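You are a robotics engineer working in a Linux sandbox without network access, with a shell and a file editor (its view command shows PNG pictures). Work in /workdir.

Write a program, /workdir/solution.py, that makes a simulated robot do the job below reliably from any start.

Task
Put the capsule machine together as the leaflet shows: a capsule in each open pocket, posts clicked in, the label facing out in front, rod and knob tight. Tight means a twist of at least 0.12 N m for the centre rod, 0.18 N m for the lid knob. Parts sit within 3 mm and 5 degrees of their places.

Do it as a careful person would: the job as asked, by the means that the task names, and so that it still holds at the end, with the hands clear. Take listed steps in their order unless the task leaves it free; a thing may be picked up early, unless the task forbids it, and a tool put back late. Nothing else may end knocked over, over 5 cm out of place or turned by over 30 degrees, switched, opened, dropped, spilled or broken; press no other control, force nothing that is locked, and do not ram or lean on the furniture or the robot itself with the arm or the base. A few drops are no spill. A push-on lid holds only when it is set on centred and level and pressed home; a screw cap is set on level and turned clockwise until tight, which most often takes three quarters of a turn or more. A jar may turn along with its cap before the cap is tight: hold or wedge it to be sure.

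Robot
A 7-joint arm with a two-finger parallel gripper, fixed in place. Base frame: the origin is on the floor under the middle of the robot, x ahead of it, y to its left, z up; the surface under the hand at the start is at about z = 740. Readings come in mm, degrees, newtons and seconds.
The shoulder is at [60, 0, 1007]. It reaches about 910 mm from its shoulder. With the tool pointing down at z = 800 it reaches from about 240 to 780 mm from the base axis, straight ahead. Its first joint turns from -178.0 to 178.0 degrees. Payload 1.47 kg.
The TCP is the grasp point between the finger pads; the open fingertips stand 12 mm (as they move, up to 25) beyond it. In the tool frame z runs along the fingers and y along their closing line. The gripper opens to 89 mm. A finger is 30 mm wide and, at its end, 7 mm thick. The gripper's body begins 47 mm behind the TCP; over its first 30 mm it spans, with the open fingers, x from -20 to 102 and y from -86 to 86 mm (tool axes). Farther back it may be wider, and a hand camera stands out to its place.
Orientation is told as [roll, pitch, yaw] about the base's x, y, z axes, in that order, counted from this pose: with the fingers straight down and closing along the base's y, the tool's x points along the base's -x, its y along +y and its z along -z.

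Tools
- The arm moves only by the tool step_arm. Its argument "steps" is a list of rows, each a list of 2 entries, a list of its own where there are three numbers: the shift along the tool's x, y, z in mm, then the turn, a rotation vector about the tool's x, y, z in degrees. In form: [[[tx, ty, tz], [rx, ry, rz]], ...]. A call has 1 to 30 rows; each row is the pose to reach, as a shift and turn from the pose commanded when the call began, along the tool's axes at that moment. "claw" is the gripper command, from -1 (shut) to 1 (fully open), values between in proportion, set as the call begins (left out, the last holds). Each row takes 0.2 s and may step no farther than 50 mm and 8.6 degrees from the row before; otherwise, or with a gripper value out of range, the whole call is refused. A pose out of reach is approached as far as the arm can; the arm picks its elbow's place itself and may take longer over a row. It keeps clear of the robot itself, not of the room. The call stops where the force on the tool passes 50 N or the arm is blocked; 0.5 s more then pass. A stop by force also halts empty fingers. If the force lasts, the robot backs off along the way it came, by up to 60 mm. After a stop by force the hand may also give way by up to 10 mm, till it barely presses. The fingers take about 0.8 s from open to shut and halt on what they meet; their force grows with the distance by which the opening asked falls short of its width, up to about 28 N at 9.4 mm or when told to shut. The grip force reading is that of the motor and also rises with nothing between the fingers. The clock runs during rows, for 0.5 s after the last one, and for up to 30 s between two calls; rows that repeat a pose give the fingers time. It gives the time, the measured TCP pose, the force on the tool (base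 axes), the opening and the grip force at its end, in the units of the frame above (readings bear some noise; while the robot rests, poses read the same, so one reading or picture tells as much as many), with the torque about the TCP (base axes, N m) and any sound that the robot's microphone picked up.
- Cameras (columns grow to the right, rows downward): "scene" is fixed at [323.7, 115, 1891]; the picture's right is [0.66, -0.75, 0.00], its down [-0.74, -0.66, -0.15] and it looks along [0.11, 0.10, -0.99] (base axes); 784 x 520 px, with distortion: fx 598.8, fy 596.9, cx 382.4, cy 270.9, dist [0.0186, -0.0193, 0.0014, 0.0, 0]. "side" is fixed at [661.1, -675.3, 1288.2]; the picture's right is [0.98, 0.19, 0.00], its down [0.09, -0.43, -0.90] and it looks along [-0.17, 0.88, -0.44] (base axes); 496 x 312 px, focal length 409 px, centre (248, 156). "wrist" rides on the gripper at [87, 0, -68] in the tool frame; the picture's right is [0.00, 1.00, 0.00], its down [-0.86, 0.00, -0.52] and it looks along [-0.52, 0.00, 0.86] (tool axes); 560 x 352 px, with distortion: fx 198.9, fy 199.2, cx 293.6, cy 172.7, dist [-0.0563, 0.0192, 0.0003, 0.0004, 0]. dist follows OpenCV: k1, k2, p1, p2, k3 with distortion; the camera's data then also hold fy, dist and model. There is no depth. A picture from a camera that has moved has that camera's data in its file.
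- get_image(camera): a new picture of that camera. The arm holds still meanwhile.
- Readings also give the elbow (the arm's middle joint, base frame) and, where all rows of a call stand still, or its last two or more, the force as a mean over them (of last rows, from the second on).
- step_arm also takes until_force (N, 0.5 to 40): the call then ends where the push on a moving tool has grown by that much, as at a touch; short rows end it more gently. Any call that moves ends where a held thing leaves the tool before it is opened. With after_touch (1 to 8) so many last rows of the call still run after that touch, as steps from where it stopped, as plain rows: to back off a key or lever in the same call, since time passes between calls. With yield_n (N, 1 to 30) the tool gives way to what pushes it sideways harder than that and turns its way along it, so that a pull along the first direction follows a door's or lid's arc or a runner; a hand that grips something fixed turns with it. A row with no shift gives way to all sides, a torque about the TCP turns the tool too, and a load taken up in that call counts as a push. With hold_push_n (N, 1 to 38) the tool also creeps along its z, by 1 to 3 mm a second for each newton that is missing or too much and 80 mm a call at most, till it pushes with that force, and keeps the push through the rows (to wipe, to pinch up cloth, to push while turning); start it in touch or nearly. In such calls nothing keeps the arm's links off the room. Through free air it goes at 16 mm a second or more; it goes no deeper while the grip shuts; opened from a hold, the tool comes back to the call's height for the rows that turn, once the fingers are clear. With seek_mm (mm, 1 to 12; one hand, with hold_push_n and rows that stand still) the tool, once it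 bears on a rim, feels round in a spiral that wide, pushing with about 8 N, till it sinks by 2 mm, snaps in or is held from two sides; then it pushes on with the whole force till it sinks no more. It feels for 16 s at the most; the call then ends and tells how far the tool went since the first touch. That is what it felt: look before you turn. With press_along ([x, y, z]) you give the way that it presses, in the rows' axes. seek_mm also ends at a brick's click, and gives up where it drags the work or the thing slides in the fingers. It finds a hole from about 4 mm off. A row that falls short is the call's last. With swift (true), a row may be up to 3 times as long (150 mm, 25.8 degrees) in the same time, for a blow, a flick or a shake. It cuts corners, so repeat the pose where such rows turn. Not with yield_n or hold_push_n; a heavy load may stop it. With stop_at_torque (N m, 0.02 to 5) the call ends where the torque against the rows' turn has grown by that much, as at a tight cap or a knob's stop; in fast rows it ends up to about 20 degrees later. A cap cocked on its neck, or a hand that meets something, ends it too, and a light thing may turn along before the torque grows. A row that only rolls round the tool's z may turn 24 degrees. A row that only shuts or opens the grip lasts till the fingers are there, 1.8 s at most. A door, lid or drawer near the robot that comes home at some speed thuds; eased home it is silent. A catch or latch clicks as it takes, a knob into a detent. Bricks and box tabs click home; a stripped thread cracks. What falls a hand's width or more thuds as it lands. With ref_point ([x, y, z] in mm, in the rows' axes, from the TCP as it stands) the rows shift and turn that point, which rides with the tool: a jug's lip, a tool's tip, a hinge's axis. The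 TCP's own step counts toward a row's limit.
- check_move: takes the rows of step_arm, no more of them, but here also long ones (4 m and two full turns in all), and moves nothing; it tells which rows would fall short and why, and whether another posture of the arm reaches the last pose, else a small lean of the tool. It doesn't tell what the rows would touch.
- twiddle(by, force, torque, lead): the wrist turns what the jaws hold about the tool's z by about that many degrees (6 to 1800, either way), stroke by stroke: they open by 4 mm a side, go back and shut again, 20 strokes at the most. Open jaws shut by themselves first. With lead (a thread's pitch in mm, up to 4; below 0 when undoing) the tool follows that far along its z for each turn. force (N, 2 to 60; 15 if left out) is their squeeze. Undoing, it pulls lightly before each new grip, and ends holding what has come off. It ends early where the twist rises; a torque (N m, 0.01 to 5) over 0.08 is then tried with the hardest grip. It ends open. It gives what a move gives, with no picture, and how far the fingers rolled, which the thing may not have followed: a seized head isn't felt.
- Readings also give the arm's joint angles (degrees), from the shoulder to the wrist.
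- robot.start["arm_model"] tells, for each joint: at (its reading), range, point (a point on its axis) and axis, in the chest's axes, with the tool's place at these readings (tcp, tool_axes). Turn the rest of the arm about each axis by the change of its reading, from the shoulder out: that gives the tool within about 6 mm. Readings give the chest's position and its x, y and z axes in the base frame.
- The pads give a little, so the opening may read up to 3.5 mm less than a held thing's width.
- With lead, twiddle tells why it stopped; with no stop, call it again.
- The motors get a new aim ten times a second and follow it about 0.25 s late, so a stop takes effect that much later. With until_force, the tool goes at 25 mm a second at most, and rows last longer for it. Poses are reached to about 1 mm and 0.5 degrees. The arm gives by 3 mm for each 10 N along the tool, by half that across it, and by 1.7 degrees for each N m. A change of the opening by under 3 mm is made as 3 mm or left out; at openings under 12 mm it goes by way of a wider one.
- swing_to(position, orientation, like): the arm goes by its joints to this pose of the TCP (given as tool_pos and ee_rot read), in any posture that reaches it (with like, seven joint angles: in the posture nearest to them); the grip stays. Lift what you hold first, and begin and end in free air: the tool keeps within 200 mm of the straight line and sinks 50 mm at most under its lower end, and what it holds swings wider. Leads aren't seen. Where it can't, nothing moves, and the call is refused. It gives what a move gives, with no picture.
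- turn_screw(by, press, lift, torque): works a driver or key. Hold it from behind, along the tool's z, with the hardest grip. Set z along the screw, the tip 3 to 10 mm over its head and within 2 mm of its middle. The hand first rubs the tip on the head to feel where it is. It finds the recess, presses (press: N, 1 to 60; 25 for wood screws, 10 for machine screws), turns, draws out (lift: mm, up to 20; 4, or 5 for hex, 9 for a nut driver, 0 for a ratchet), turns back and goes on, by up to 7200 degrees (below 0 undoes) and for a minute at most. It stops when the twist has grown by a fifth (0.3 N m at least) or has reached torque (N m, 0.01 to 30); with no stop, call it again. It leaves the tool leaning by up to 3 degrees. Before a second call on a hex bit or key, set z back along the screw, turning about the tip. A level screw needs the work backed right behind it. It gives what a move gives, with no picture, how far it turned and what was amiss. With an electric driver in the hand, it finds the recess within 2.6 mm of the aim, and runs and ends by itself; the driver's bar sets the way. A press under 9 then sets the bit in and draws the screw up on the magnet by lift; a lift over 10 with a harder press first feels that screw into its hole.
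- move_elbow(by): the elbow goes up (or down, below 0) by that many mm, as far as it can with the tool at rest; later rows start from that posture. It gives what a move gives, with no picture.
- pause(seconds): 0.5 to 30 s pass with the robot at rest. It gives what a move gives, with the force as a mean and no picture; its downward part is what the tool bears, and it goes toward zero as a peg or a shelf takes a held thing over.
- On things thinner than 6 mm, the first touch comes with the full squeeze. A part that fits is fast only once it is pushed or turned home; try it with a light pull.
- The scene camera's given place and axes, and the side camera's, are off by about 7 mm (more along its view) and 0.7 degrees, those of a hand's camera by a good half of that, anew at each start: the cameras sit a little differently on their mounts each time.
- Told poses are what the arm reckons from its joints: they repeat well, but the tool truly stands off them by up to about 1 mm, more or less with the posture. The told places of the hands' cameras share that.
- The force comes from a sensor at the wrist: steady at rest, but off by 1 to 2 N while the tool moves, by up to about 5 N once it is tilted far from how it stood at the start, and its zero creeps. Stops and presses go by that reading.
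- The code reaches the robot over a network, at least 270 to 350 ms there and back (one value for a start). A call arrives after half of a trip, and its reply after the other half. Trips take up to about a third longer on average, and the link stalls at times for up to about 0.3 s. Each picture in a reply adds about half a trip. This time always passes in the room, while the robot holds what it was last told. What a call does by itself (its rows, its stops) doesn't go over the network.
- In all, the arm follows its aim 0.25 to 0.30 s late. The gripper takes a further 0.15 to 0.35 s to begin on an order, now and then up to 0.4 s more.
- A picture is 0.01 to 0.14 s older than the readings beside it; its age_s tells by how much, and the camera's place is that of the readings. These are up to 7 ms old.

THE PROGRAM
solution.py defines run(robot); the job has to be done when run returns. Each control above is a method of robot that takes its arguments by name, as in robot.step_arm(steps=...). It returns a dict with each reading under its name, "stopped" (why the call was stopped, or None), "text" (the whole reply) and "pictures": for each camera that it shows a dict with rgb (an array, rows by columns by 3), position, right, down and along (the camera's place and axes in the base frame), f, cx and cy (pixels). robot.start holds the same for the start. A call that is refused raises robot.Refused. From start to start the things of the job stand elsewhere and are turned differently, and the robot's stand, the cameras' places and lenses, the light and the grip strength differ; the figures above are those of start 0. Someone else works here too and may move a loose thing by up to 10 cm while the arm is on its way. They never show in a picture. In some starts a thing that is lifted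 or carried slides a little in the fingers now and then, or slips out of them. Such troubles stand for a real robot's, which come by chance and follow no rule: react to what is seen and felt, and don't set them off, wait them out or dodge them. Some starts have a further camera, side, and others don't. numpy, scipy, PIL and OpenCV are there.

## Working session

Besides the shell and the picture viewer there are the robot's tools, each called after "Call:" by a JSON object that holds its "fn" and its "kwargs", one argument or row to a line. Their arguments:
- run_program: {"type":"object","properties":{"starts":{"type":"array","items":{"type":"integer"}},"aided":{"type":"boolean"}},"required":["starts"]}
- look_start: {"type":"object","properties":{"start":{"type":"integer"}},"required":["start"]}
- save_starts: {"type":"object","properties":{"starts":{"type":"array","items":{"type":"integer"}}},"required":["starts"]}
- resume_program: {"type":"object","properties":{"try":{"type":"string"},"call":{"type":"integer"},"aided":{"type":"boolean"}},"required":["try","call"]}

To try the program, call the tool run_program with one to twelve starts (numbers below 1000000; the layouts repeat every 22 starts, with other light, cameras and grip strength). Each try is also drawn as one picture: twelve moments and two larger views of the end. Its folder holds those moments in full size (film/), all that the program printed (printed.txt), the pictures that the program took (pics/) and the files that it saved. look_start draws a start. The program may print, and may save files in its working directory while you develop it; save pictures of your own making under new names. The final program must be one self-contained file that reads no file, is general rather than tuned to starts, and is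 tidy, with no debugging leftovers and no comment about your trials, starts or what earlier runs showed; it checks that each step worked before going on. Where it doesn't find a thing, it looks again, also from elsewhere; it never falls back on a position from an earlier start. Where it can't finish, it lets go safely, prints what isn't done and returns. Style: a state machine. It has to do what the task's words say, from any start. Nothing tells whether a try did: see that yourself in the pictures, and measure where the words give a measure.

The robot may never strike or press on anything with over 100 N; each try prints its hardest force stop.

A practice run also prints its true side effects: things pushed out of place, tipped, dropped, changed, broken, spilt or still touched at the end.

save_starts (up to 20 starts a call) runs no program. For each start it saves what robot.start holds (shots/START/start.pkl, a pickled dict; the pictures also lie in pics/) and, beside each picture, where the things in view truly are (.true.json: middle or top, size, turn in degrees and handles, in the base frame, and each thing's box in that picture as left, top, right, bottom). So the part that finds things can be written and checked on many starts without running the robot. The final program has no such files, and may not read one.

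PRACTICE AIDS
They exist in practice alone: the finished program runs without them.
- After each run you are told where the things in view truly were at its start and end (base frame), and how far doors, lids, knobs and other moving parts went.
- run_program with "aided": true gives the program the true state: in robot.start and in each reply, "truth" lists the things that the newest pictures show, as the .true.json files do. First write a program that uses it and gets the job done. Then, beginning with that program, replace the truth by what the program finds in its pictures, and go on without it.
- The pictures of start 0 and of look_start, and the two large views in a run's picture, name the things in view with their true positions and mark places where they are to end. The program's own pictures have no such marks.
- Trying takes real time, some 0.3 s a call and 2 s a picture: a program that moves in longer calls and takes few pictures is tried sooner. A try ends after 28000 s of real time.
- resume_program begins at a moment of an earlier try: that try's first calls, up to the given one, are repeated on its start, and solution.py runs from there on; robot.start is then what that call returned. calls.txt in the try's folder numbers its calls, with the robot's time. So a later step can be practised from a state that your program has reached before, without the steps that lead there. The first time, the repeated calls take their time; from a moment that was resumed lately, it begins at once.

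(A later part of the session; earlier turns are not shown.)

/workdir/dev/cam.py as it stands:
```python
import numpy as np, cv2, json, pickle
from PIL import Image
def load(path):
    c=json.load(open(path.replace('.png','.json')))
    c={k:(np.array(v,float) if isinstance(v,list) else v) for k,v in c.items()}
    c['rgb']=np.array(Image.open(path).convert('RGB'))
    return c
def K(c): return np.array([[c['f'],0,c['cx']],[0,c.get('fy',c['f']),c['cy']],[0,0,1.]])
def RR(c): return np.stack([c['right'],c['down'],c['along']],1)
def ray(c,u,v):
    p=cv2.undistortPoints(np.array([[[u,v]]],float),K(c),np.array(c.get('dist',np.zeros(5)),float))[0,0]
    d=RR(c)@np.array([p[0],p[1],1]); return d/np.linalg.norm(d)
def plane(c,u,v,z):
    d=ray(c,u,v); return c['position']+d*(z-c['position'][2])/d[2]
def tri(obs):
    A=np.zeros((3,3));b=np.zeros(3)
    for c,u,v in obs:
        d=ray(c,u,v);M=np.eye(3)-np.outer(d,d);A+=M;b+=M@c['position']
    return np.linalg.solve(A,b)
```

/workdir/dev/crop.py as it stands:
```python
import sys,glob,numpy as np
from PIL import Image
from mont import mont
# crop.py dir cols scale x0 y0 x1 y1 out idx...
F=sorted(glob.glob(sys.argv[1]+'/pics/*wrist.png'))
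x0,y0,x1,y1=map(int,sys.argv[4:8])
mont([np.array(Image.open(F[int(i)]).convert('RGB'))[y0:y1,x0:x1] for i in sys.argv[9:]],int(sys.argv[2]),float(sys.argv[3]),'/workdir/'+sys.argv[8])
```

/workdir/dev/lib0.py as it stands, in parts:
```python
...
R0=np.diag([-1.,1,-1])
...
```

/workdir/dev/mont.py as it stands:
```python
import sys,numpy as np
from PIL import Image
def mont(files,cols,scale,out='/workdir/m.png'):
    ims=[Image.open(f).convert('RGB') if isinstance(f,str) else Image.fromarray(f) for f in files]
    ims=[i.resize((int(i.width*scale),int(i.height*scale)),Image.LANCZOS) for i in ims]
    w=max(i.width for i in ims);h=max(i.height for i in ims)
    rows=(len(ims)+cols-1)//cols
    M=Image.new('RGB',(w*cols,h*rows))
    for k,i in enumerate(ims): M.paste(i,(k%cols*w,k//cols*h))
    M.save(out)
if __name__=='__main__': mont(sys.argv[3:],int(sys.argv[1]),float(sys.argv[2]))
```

View /workdir/m.png

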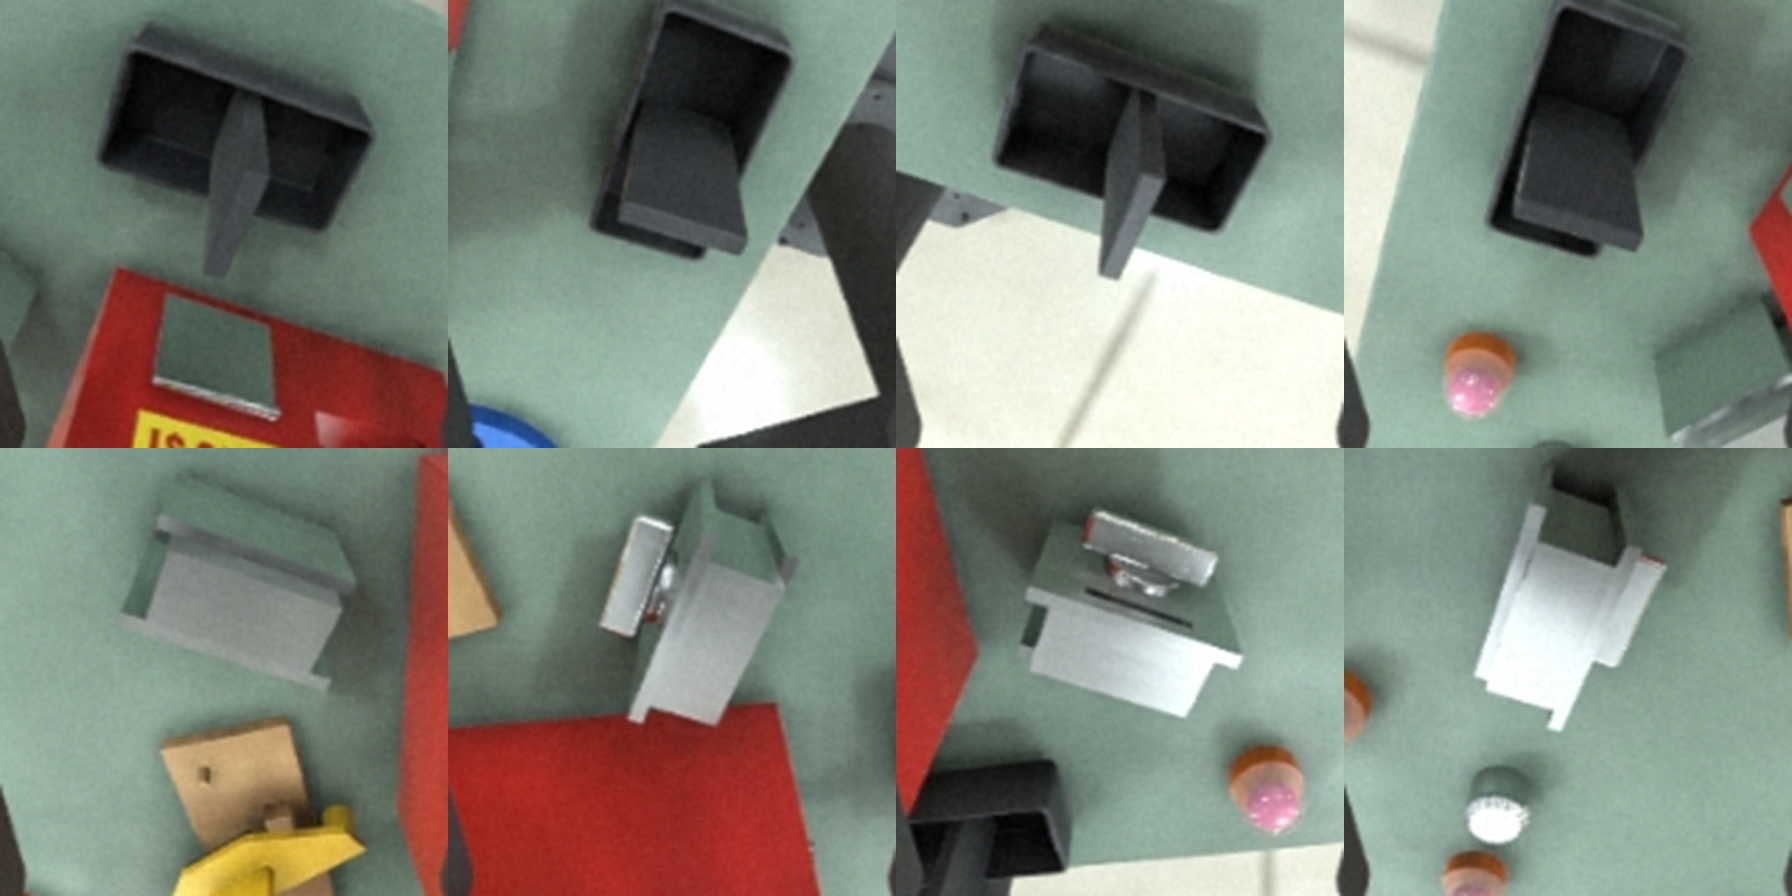

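View /workdir/m2.png

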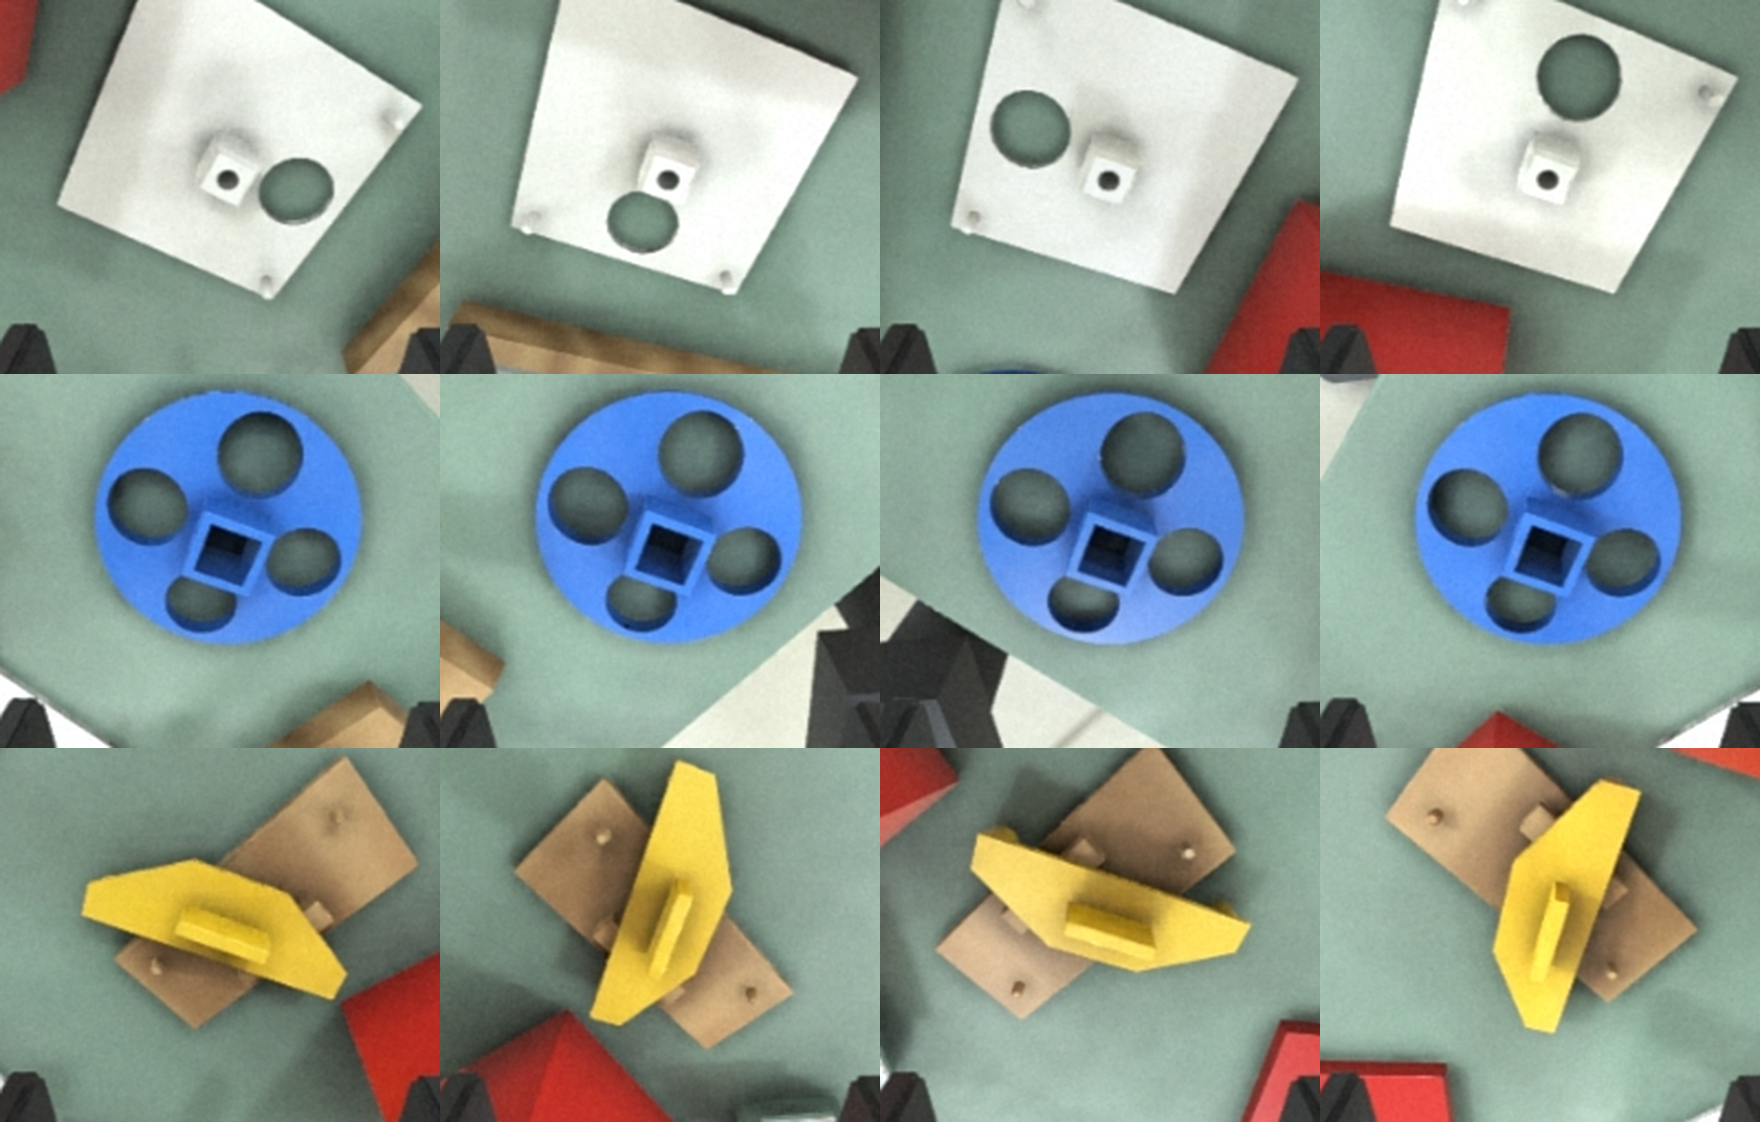

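```bash
cd /workdir/dev; python3 crop.py ../runs/005_start0 2 2.2 100 0 480 250 m.png 33 34 35 36 37 38 39 40;python3 crop.py ../runs/005_start0 2 1.6 0 0 560 280 m2.png 29 41 42 43
```

```text
(no output)
```

View /workdir/m.png

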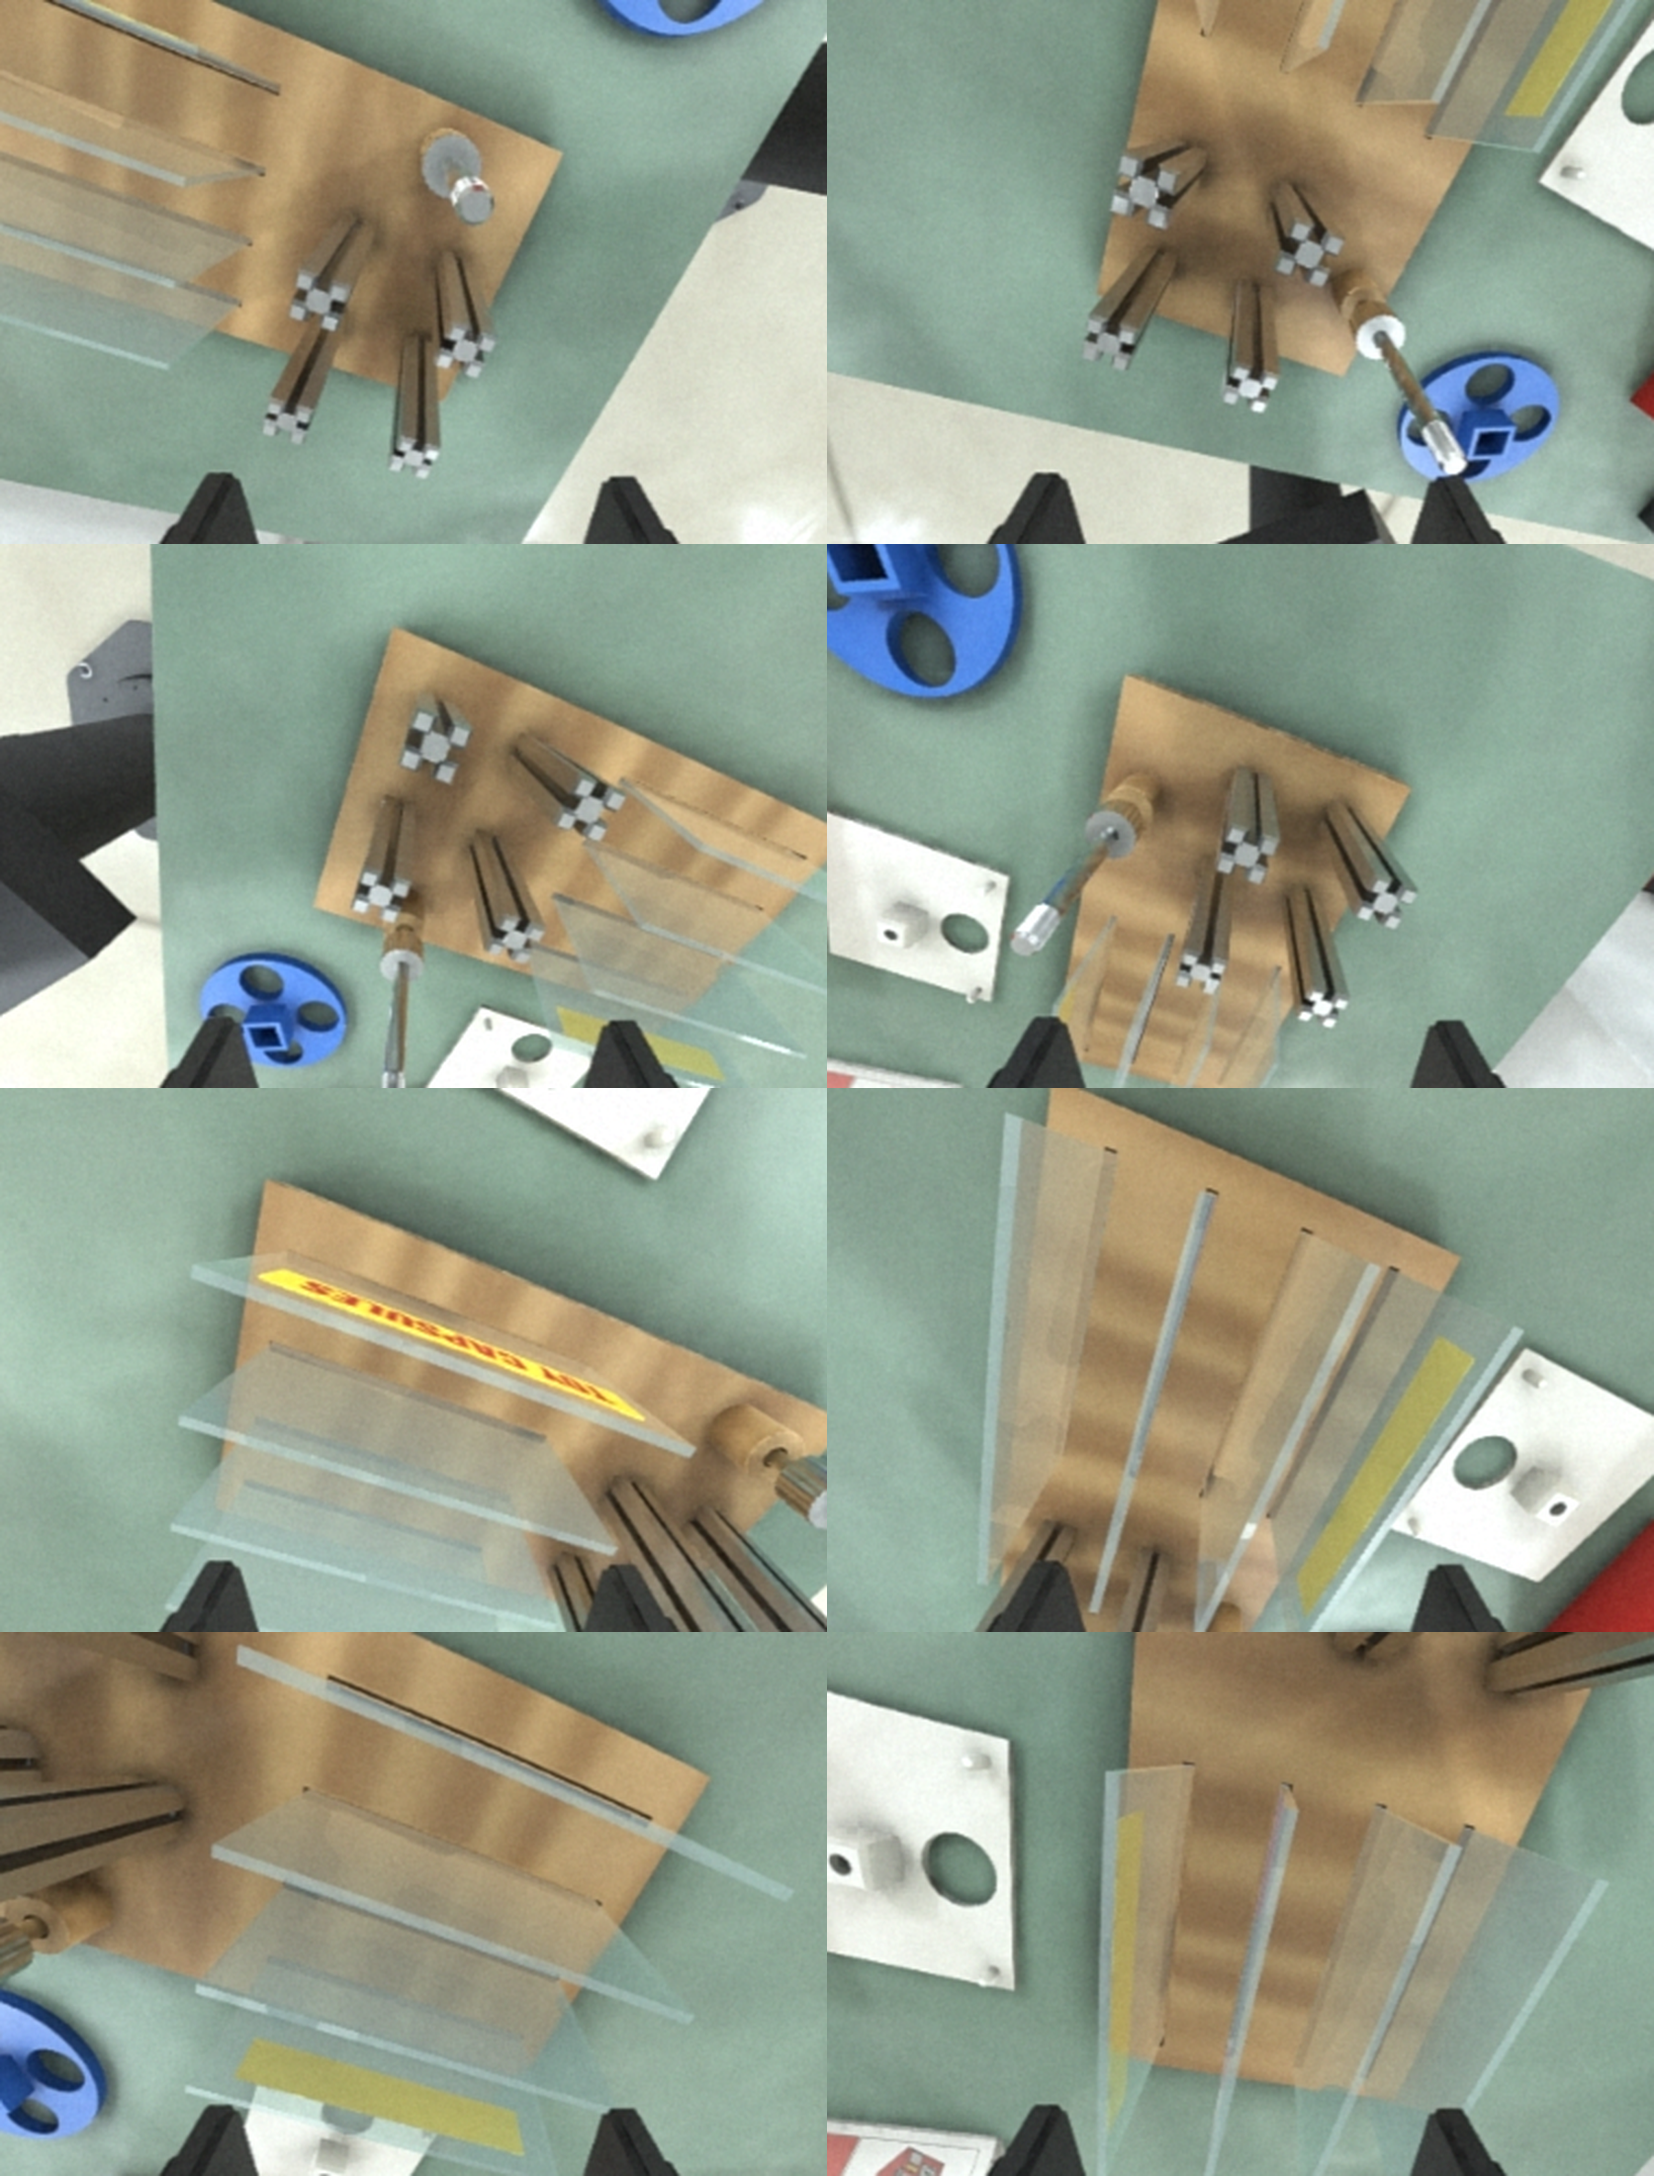

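View /workdir/m2.png

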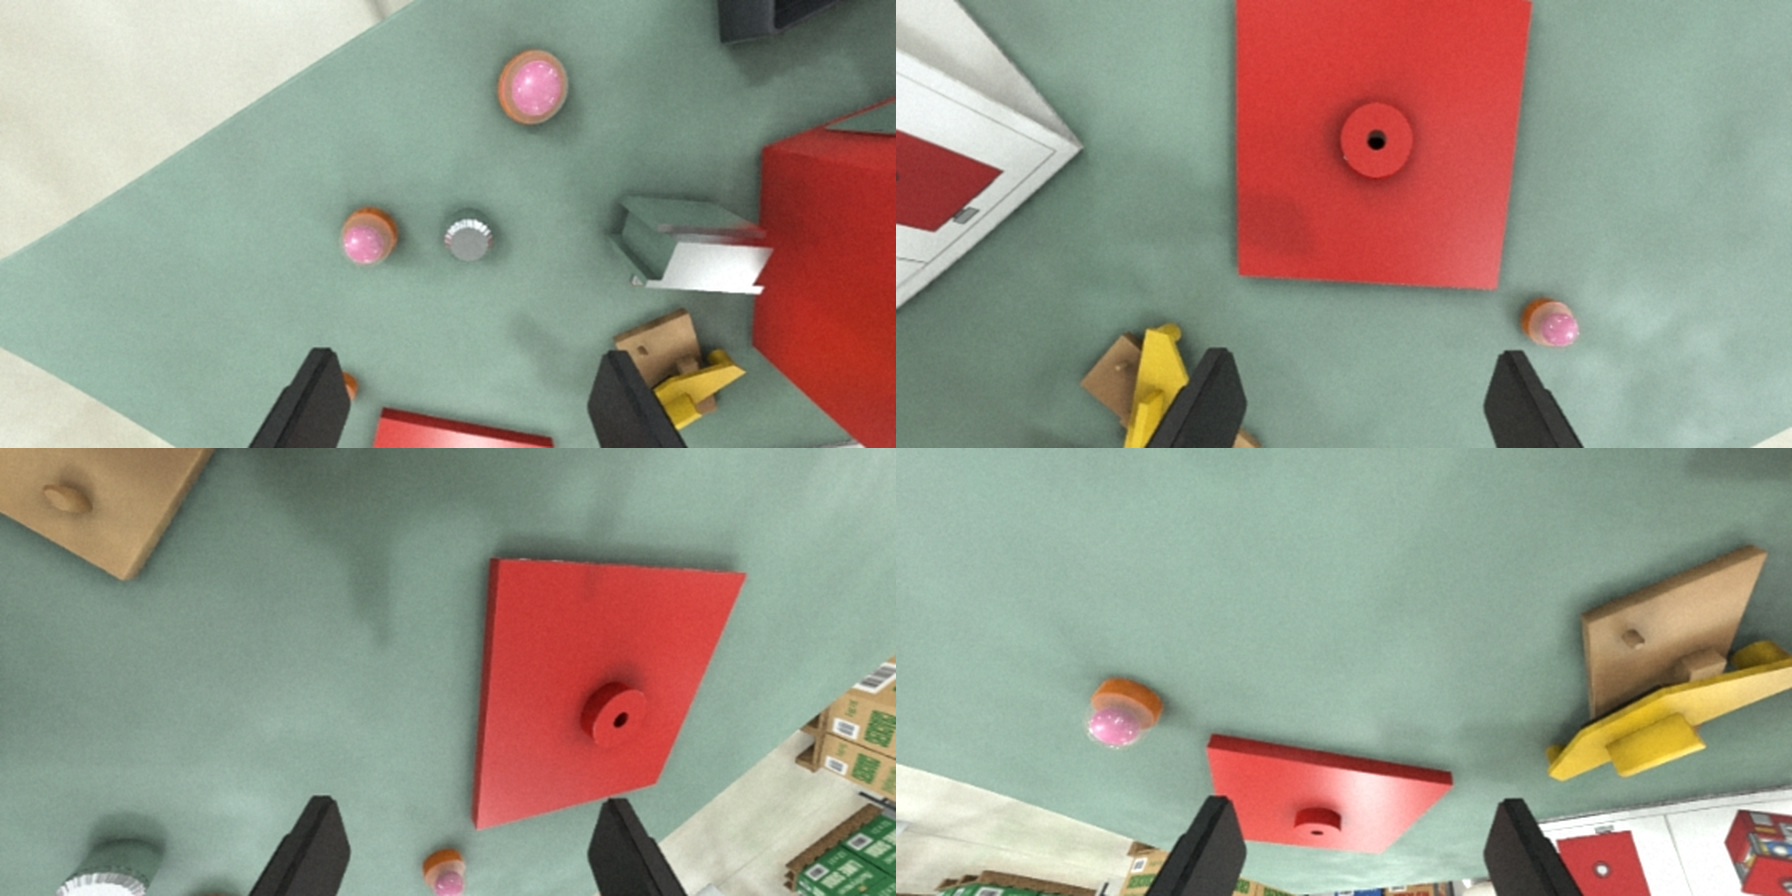

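```bash
cd /workdir/dev; cat > meas.py <<'E'
import numpy as np, cv2, glob, json
from PIL import Image
from scipy.optimize import least_squares
from scipy.spatial.transform import Rotation as Rot
from cam import load
np.set_printoptions(precision=2,suppress=True,linewidth=150)
def Rz(a): return Rot.from_euler('z',a,degrees=True).as_matrix()
class V:
    def __init__(s,c,cal=np.zeros(6)):
        s.c=c; s.rgb=c['rgb']; s.img=cv2.GaussianBlur(c['rgb'].astype(np.float32),(0,0),.6)
        s.R0=np.stack([c['right'],c['down'],c['along']],1); s.p0=c['position']; s.set(cal)
    def set(s,cal):
        s.R=s.R0@Rot.from_rotvec(cal[3:6],degrees=True).as_matrix(); s.p=s.p0+s.R0@cal[:3]; s.k=np.r_[cal[6:],np.zeros(10)][:4]
    def proj(s,P):
        c=s.c;q=(P-s.p)@s.R;x,y=q[...,0]/q[...,2],q[...,1]/q[...,2];k1,k2,p1,p2,k3=c['dist'];r=x*x+y*y;g=1+r*(k1+s.k[3]/100+r*k2)
        f=1+s.k[0]/100
        return np.stack([c['cx']+s.k[1]+f*c['f']*(x*g+2*p1*x*y+p2*(r+2*x*x)),c['cy']+s.k[2]+f*c['fy']*(y*g+p1*(r+2*y*y)+2*p2*x*y)],-1)
    def samp(s,uv,img=None):
        uv=uv.astype(np.float32);return cv2.remap(s.img if img is None else img,uv[...,0],uv[...,1],cv2.INTER_CUBIC)
    def ray(s,u,v):
        c=s.c;f=1+s.k[0]/100;K=np.array([[c['f']*f,0,c['cx']+s.k[1]],[0,c['fy']*f,c['cy']+s.k[2]],[0,0,1.]])
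        p=cv2.undistortPoints(np.array([[[u,v]]],float),K,c['dist'])[0,0];d=s.R@np.r_[p,1];return d/np.linalg.norm(d)
def tri(obs):
    A=np.zeros((3,3));b=np.zeros(3)
    for c,u,v in obs:
        d=c.ray(u,v);M=np.eye(3)-np.outer(d,d);A+=M;b+=M@c.p
    return np.linalg.solve(A,b)
def seg(a,b,n,m=.12):
    a=np.array(a,float);b=np.array(b,float);t=np.linspace(m,1-m,n)[:,None];return np.hstack([a+t*(b-a),np.tile((b-a)/np.linalg.norm(b-a),(n,1))])
def poly(pts,z,n,m=.12): return np.vstack([seg([*pts[i],z],[*pts[(i+1)%len(pts)],z],n,m) for i in range(len(pts))])
def rect(x0,x1,y0,y1,z,n,m=.12): return poly([(x0,y0),(x1,y0),(x1,y1),(x0,y1)],z,n,m)
def circ(x,y,r,z,n):
    a=np.arange(n)*2*np.pi/n;return np.stack([x+r*np.cos(a),y+r*np.sin(a),z+0*a,-np.sin(a),np.cos(a),0*a],1)
def place(E,x,y,yaw,z=740,R=None):
    R=Rz(yaw) if R is None else R;return np.hstack([E[:,:3]@R.T+[x,y,z],E[:,3:]@R.T])
def match(v,E,w,thr=6):
    uv=v.proj(E[:,:3]);t=v.proj(E[:,:3]+.1*E[:,3:])-uv;t/=np.linalg.norm(t,axis=1)[:,None];n=t[:,::-1]*[1,-1]
    o=np.arange(-w-1,w+1.01,.25);pr=v.samp(uv[:,None]+o[None,:,None]*n[:,None]);g=np.linalg.norm(pr[:,4:]-pr[:,:-4],axis=2);o=o[2:-2]
    pk=(g[:,1:-1]>=g[:,2:])&(g[:,1:-1]>g[:,:-2]);sc=pk*g[:,1:-1]*np.exp(-.5*(o[1:-1]/w)**2);k=sc.argmax(1)+1;i=np.arange(len(k))
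    d=o[k]+.125*(g[i,k-1]-g[i,k+1])/np.minimum(g[i,k-1]-2*g[i,k]+g[i,k+1],-1e-6)
    ok=(sc.max(1)>thr)&(uv[:,0]>8)&(uv[:,0]<552)&(uv[:,1]>8)&(uv[:,1]<340)&((uv[:,1]<212)|(abs(uv[:,0]-293)<68))&((E[:,:3]-v.p)@v.R[:,2]>20)
    return ok,uv+d[:,None]*n,n
def fit(views,model,par,free=None,ws=(6,4,3,2,1.5,1.5),calib=None,thr=6):
    par=dict(par);free=list(par) if free is None else free
    for w in ws:
        M=[match(v,model(par),w,thr) for v in views]
        x0=np.r_[[par[k] for k in free],calib if calib is not None else []]
        def res(x):
            E=model({**par,**dict(zip(free,x))});out=[]
            for v,(ok,t,n) in zip(views,M):
                if calib is not None: v.set(x[len(free):])
                out.append(((v.proj(E[ok,:3])-t[ok])*n[ok]).sum(1))
            return np.concatenate(out+[(x-x0)*.05])
        r=least_squares(res,x0,loss='cauchy',f_scale=w/5);res(r.x)
        par.update(zip(free,r.x))
        if calib is not None: calib=r.x[len(free):]
    print('n',len(r.fun),'med',np.median(abs(r.fun)).round(3),{k:round(float(v),2) for k,v in par.items()},calib)
    return par,calib
def ortho(v,x,y,yaw,z,half,s=5,R=None,axes=(0,1),off=0):
    hx,hy=half if np.ndim(half) else (half,half)
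    R=Rz(yaw) if R is None else R
    X,Y=np.meshgrid(np.arange(-hx*s,hx*s)/s,-np.arange(-hy*s,hy*s)/s);L=np.full(X.shape+(3,),float(off));L[...,axes[0]]=X;L[...,axes[1]]=Y
    return v.samp(v.proj(L@R.T+[x,y,z]),v.rgb.astype(np.float32))
def grid(im,s=5,step=10,gain=1):
    im=(np.clip(im/255,0,1)**(1/gain)*255).astype(np.uint8).copy();h,w=im.shape[:2]
    for i in range(-40,41):
        for j in range(-40,41): cv2.circle(im,(w//2+i*step*s,h//2+j*step*s),1,(0,255,255),-1)
        cv2.putText(im,str(i*step),(w//2+i*step*s-8,10),0,.35,(255,255,0));cv2.putText(im,str(-i*step),(0,h//2+i*step*s+3),0,.35,(255,255,0))
    return im
def over(v,E,s=4,pad=15):
    uv=v.proj(E[:,:3]);im=cv2.resize(v.rgb,None,fx=s,fy=s,interpolation=cv2.INTER_CUBIC)
    for u in (uv+.5)*s-.5: cv2.circle(im,tuple(np.round(u).astype(int)),1,(0,255,255),-1)
    a=np.maximum((uv.min(0)-pad)*s,0).astype(int);b=((uv.max(0)+pad)*s).astype(int);return im[a[1]:b[1],a[0]:b[0]]
E
cat > m1.py <<'E'
from meas import *
from mont import mont
vs=[V(load(f)) for f in sorted(glob.glob('../runs/005_start0/pics/*wrist.png'))]
def body(p):
    o,i,c,h=p['o'],p['i'],p['c'],p['h']
    return place(np.vstack([rect(-o,o,-o,o,100,25,.03),rect(-i,i,-i,i,100,20,.03)]+[rect(a*c-h,a*c+h,b*c-h,b*c+h,100,3,.25) for a in(-1,1) for b in(-1,1)]+[circ(0,0,p['r'],p['zc'],16)]),p['x'],p['y'],p['yaw'])
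P=dict(x=490.8,y=266.7,yaw=-46,o=80,i=61,c=71,h=5,r=4,zc=76)
p,cal=fit(vs[1:9],body,P,[k for k in P if k!='o'],ws=(10,8,6,4,3,2,1.5,1.5),calib=np.zeros(6))
p2,cal2=fit(vs[1:9]+[vs[0]],body,p,[k for k in P if k!='o'],calib=np.r_[cal,0,0,0,0])
for v in vs: v.set(cal)
for v in vs[:9]: fit([v],body,p,['x','y','yaw'])
np.save('cal0.npy',cal)
mont([grid(np.median([ortho(v,p['x'],p['y'],p['yaw'],z,90) for v in vs[1:9]],0),gain=g) for z,g in((840,1),(748,2))],2,1)
E
python3 m1.py
```

```text
n 1392 med 0.255 {'x': 491.55, 'y': 266.48, 'yaw': -55.88, 'o': 80.0, 'i': 61.0, 'c': 71.06, 'h': 5.47, 'r': 6.01, 'zc': 75.71} [14.75 -1.67  0.53  0.05 -4.81  7.62]
n 1625 med 0.234 {'x': 491.28, 'y': 266.86, 'yaw': -46.85, 'o': 80.0, 'i': 60.96, 'c': 71.12, 'h': 5.51, 'r': 6.0, 'zc': 75.56} [ 0.6  -2.66  1.03  0.21 -0.25 -0.09 -0.66 -0.86 -0.46 -0.56]
n 150 med 0.203 {'x': 496.09, 'y': 261.91, 'yaw': -55.94, 'o': 80.0, 'i': 61.0, 'c': 71.06, 'h': 5.47, 'r': 6.01, 'zc': 75.71} None
n 155 med 0.226 {'x': 491.71, 'y': 266.49, 'yaw': -55.91, 'o': 80.0, 'i': 61.0, 'c': 71.06, 'h': 5.47, 'r': 6.01, 'zc': 75.71} None
n 188 med 0.301 {'x': 491.56, 'y': 266.63, 'yaw': -55.89, 'o': 80.0, 'i': 61.0, 'c': 71.06, 'h': 5.47, 'r': 6.01, 'zc': 75.71} None
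n 175 med 0.172 {'x': 491.51, 'y': 266.36, 'yaw': -55.93, 'o': 80.0, 'i': 61.0, 'c': 71.06, 'h': 5.47, 'r': 6.01, 'zc': 75.71} None
n 189 med 0.22 {'x': 491.55, 'y': 266.55, 'yaw': -55.86, 'o': 80.0, 'i': 61.0, 'c': 71.06, 'h': 5.47, 'r': 6.01, 'zc': 75.71} None
n 161 med 0.267 {'x': 491.68, 'y': 266.37, 'yaw': -55.83, 'o': 80.0, 'i': 61.0, 'c': 71.06, 'h': 5.47, 'r': 6.01, 'zc': 75.71} None
n 196 med 0.209 {'x': 491.51, 'y': 266.49, 'yaw': -55.87, 'o': 80.0, 'i': 61.0, 'c': 71.06, 'h': 5.47, 'r': 6.01, 'zc': 75.71} None
n 154 med 0.202 {'x': 491.31, 'y': 266.37, 'yaw': -55.93, 'o': 80.0, 'i': 61.0, 'c': 71.06, 'h': 5.47, 'r': 6.01, 'zc': 75.71} None
n 181 med 0.229 {'x': 491.55, 'y': 266.54, 'yaw': -55.88, 'o': 80.0, 'i': 61.0, 'c': 71.06, 'h': 5.47, 'r': 6.01, 'zc': 75.71} None
```

View /workdir/m.png

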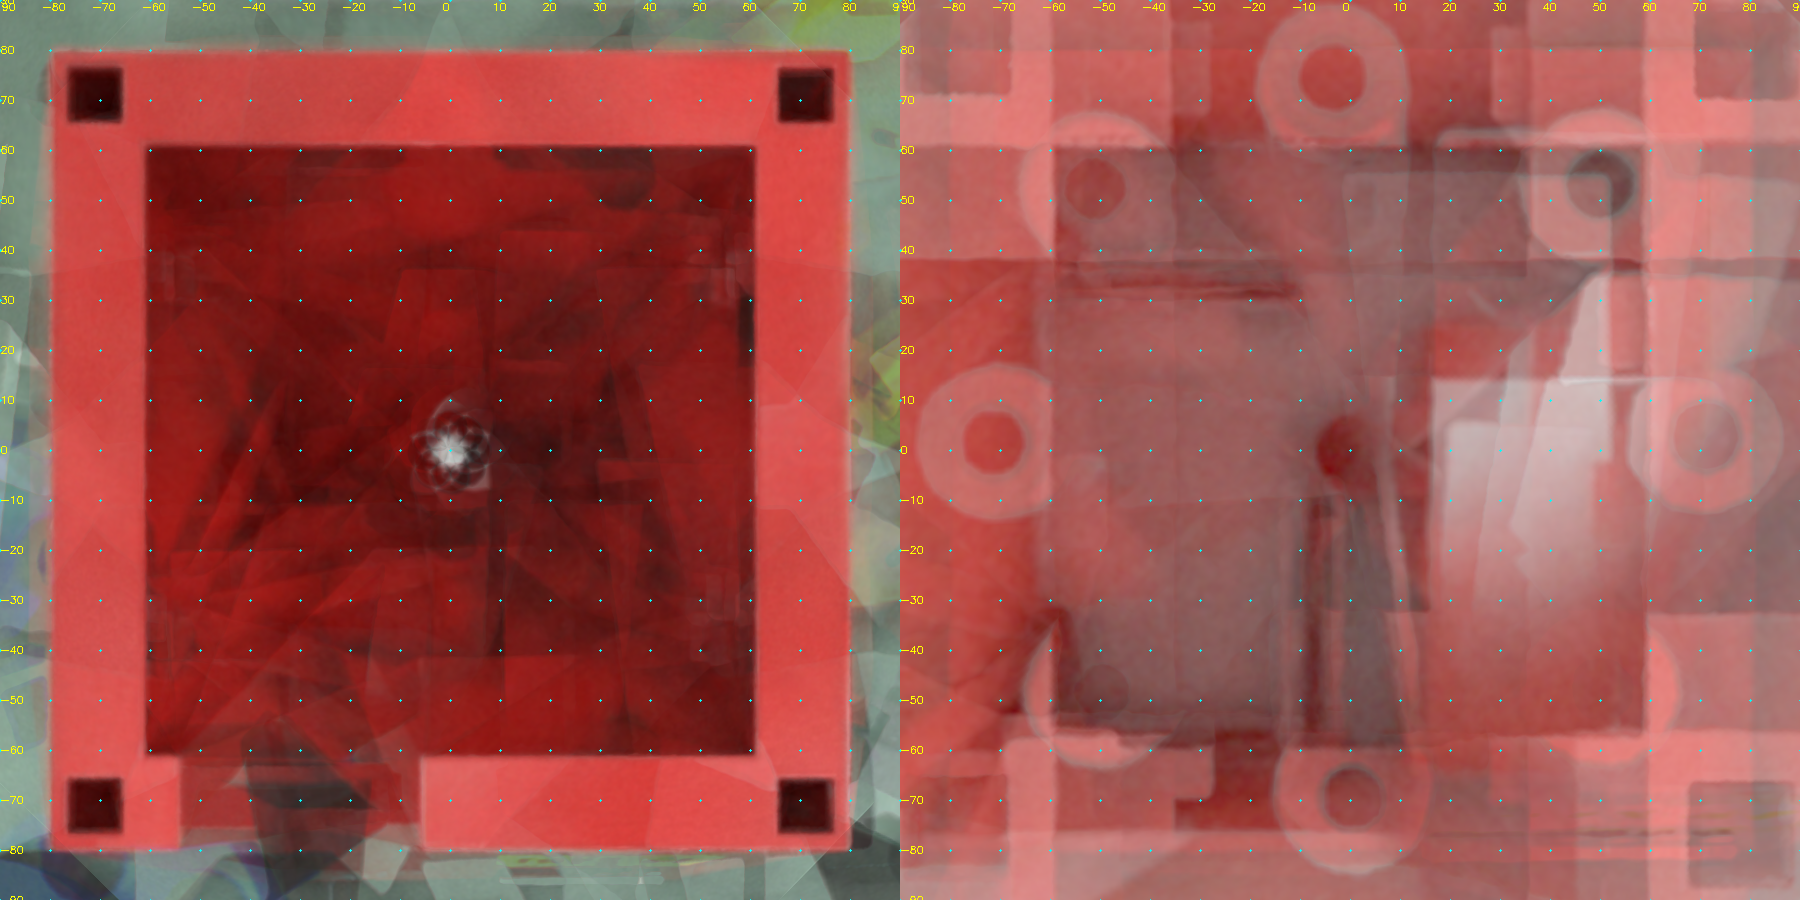

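```bash
cd /workdir/dev; cat > m2.py <<'E'
from meas import *
from mont import mont
import pickle
vs=[V(load(f)) for f in sorted(glob.glob('../runs/005_start0/pics/*wrist.png'))]
cal=np.array([.6,-2.,.7,.1,-.25,-.09])
for v in vs: v.set(cal)
def body(p):
    o,i,c,h=80,61,71,5.5
    return place(np.vstack([rect(-o,o,-o,o,100,25,.03),rect(-i,i,-i,i,100,20,.03)]+[rect(a*c-h,a*c+h,b*c-h,b*c+h,100,3,.25) for a in(-1,1) for b in(-1,1)]+[circ(0,0,6,p['zc'],16),circ(0,0,p['ri'],p['zc'],12)]),p['x'],p['y'],p['yaw'])
def deck(p):
    o,b=p['do'],p['db']
    return place(np.vstack([rect(-o,o,-o,o,p['dt'],20,.03),rect(-b,b,-b,b,p['dh'],4,.2),circ(0,0,p['dr'],p['dh'],12),circ(p['dhx'],0,p['dhr'],p['dt'],30)]),p['dx'],p['dy'],p['dyaw'])
def wheel(p):
    b,i=p['wb'],p['wi']
    return place(np.vstack([circ(0,0,p['wr'],p['wt'],60),rect(-b,b,-b,b,p['wh'],5,.2),rect(-i,i,-i,i,p['wh'],5,.2)]+[circ(p['whx']*a,p['whx']*c,p['whr'],p['wt'],20) for a,c in((1,0),(0,1),(-1,0),(0,-1))]),p['wx'],p['wy'],p['wyaw'])
pb,_=fit(vs[1:9],body,dict(x=490.8,y=266.7,yaw=-46.5,zc=76,ri=3))
pd,_=fit(vs[17:21],deck,dict(dx=431,dy=445,dyaw=127,do=60,db=9,dt=4,dh=28,dr=4,dhx=35,dhr=18))
pw,_=fit(vs[21:25],wheel,dict(wx=272,wy=309,wyaw=154,wr=57,wb=14,wi=10,wt=10,wh=30,whx=35,whr=17))
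P={**pb,**pd,**pw}
al=lambda p:np.vstack([body(p),deck(p),wheel(p)])
p,cal=fit(vs[:9]+vs[17:29],al,P,ws=(2,1.5,1.5),calib=cal)
fit(vs[:9]+vs[17:29],al,p,ws=(1.5,1.5),calib=np.r_[cal,0,0,0,0])
np.save('cal0.npy',cal);pickle.dump(p,open('p0.pkl','wb'))
E
time python3 m2.py
```

```text
n 1317 med 0.553 {'x': 491.15, 'y': 266.78, 'yaw': -46.43, 'zc': 76.73, 'ri': 6.06} None
n 559 med 0.422 {'dx': 430.93, 'dy': 445.07, 'dyaw': 126.62, 'do': 59.35, 'db': 8.39, 'dt': 6.67, 'dh': 30.06, 'dr': 3.93, 'dhx': 35.8, 'dhr': 17.01} None
n 728 med 0.387 {'wx': 272.56, 'wy': 309.16, 'wyaw': 153.63, 'wr': 56.62, 'wb': 10.4, 'wi': 10.39, 'wt': 11.34, 'wh': 31.6, 'whx': 35.65, 'whr': 16.8} None
n 5149 med 0.206 {'x': 491.25, 'y': 266.85, 'yaw': -46.5, 'zc': 76.03, 'ri': 6.17, 'dx': 430.88, 'dy': 444.94, 'dyaw': 127.0, 'do': 60.06, 'db': 8.48, 'dt': 4.93, 'dh': 28.28, 'dr': 4.19, 'dhx': 36.06, 'dhr': 17.24, 'wx': 272.55, 'wy': 309.03, 'wyaw': 153.75, 'wr': 57.08, 'wb': 10.5, 'wi': 10.49, 'wt': 10.29, 'wh': 30.1, 'whx': 36.0, 'whr': 16.88} [ 0.37 -2.77  0.13 -0.    0.04 -0.42]
n 5145 med 0.187 {'x': 491.26, 'y': 266.85, 'yaw': -46.48, 'zc': 76.05, 'ri': 6.14, 'dx': 430.88, 'dy': 444.93, 'dyaw': 126.98, 'do': 60.05, 'db': 8.45, 'dt': 4.97, 'dh': 28.28, 'dr': 4.21, 'dhx': 36.05, 'dhr': 17.26, 'wx': 272.57, 'wy': 309.04, 'wyaw': 153.76, 'wr': 57.07, 'wb': 10.49, 'wi': 10.49, 'wt': 10.3, 'wh': 30.08, 'whx': 36.01, 'whr': 16.86} [ 0.13 -2.8  -0.05  0.05 -0.01 -0.42  0.1  -0.53 -0.25  0.05]
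real	0m8.030s
user	0m11.687s
sys	0m0.188s
```

```bash
cd /workdir/dev; sed -i "s/s.k=np.r_\[cal\[6:\],np.zeros(10)\]\[:4\]/s.k=np.r_[cal[6:],np.zeros(10)][:4]+[0,-.5,-.5,0]/" meas.py; python3 m2.py | tail -2; cat > b0.py <<'E'
from meas import *
from mont import mont
import pickle
vs=[V(load(f),np.load('cal0.npy')) for f in sorted(glob.glob('../runs/005_start0/pics/*wrist.png'))]
def med(ix,x,y,yaw,z,half,s=5,gain=1,**k): return grid(np.median([ortho(vs[i],x,y,yaw,z,half,s,**k) for i in ix],0),s,gain=gain)
E
cat > m3.py <<'E'
from b0 import *
mont([med(range(9,13),418,113,-134,815,45,gain=2),med(range(9,13),418,113,-134,766,45,gain=2),med(range(13,17),554,130,107,798,45),med(range(13,17),554,130,107,772,45),
med([15],554,130,107,770,45,axes=(0,2),off=-5),med([13],554,130,107,770,45,axes=(0,2),off=22),med([29],554,130,107,770,45,axes=(1,2),off=-30),med([4],554,130,107,770,45,axes=(0,2),off=-5)],4,1)
mont([med(range(33,37),185,495,40,862,90,4),med(range(33,41),255,550,40,760,(160,90),4),med(range(25,29),670,223,80,767,65),med(range(37,41),255,550,40,847,(160,90),4)],2,1,'../m2.png')
E
python3 m3.py; python3 -c "
from PIL import Image
import numpy as np
a=np.array(Image.open('../m2.png'));Image.fromarray(np.hstack([a[:,:720],a[:,1280:]])).save('../m2.png')"
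```

```text
n 5143 med 0.196 {'x': 491.26, 'y': 266.85, 'yaw': -46.49, 'zc': 76.04, 'ri': 6.15, 'dx': 430.89, 'dy': 444.94, 'dyaw': 126.98, 'do': 60.04, 'db': 8.45, 'dt': 5.11, 'dh': 28.38, 'dr': 4.21, 'dhx': 36.06, 'dhr': 17.26, 'wx': 272.56, 'wy': 309.05, 'wyaw': 153.75, 'wr': 57.07, 'wb': 10.49, 'wi': 10.49, 'wt': 10.44, 'wh': 30.21, 'whx': 36.0, 'whr': 16.86} [ 0.16 -2.88  0.16  0.09 -0.01 -0.43]
n 5144 med 0.19 {'x': 491.26, 'y': 266.86, 'yaw': -46.48, 'zc': 76.0, 'ri': 6.12, 'dx': 430.89, 'dy': 444.93, 'dyaw': 126.98, 'do': 60.05, 'db': 8.44, 'dt': 4.96, 'dh': 28.26, 'dr': 4.21, 'dhx': 36.05, 'dhr': 17.26, 'wx': 272.57, 'wy': 309.04, 'wyaw': 153.76, 'wr': 57.07, 'wb': 10.48, 'wi': 10.48, 'wt': 10.29, 'wh': 30.08, 'whx': 36.0, 'whr': 16.86} [ 0.12 -2.81 -0.06  0.05 -0.01 -0.42  0.12 -0.04  0.24  0.05]
```

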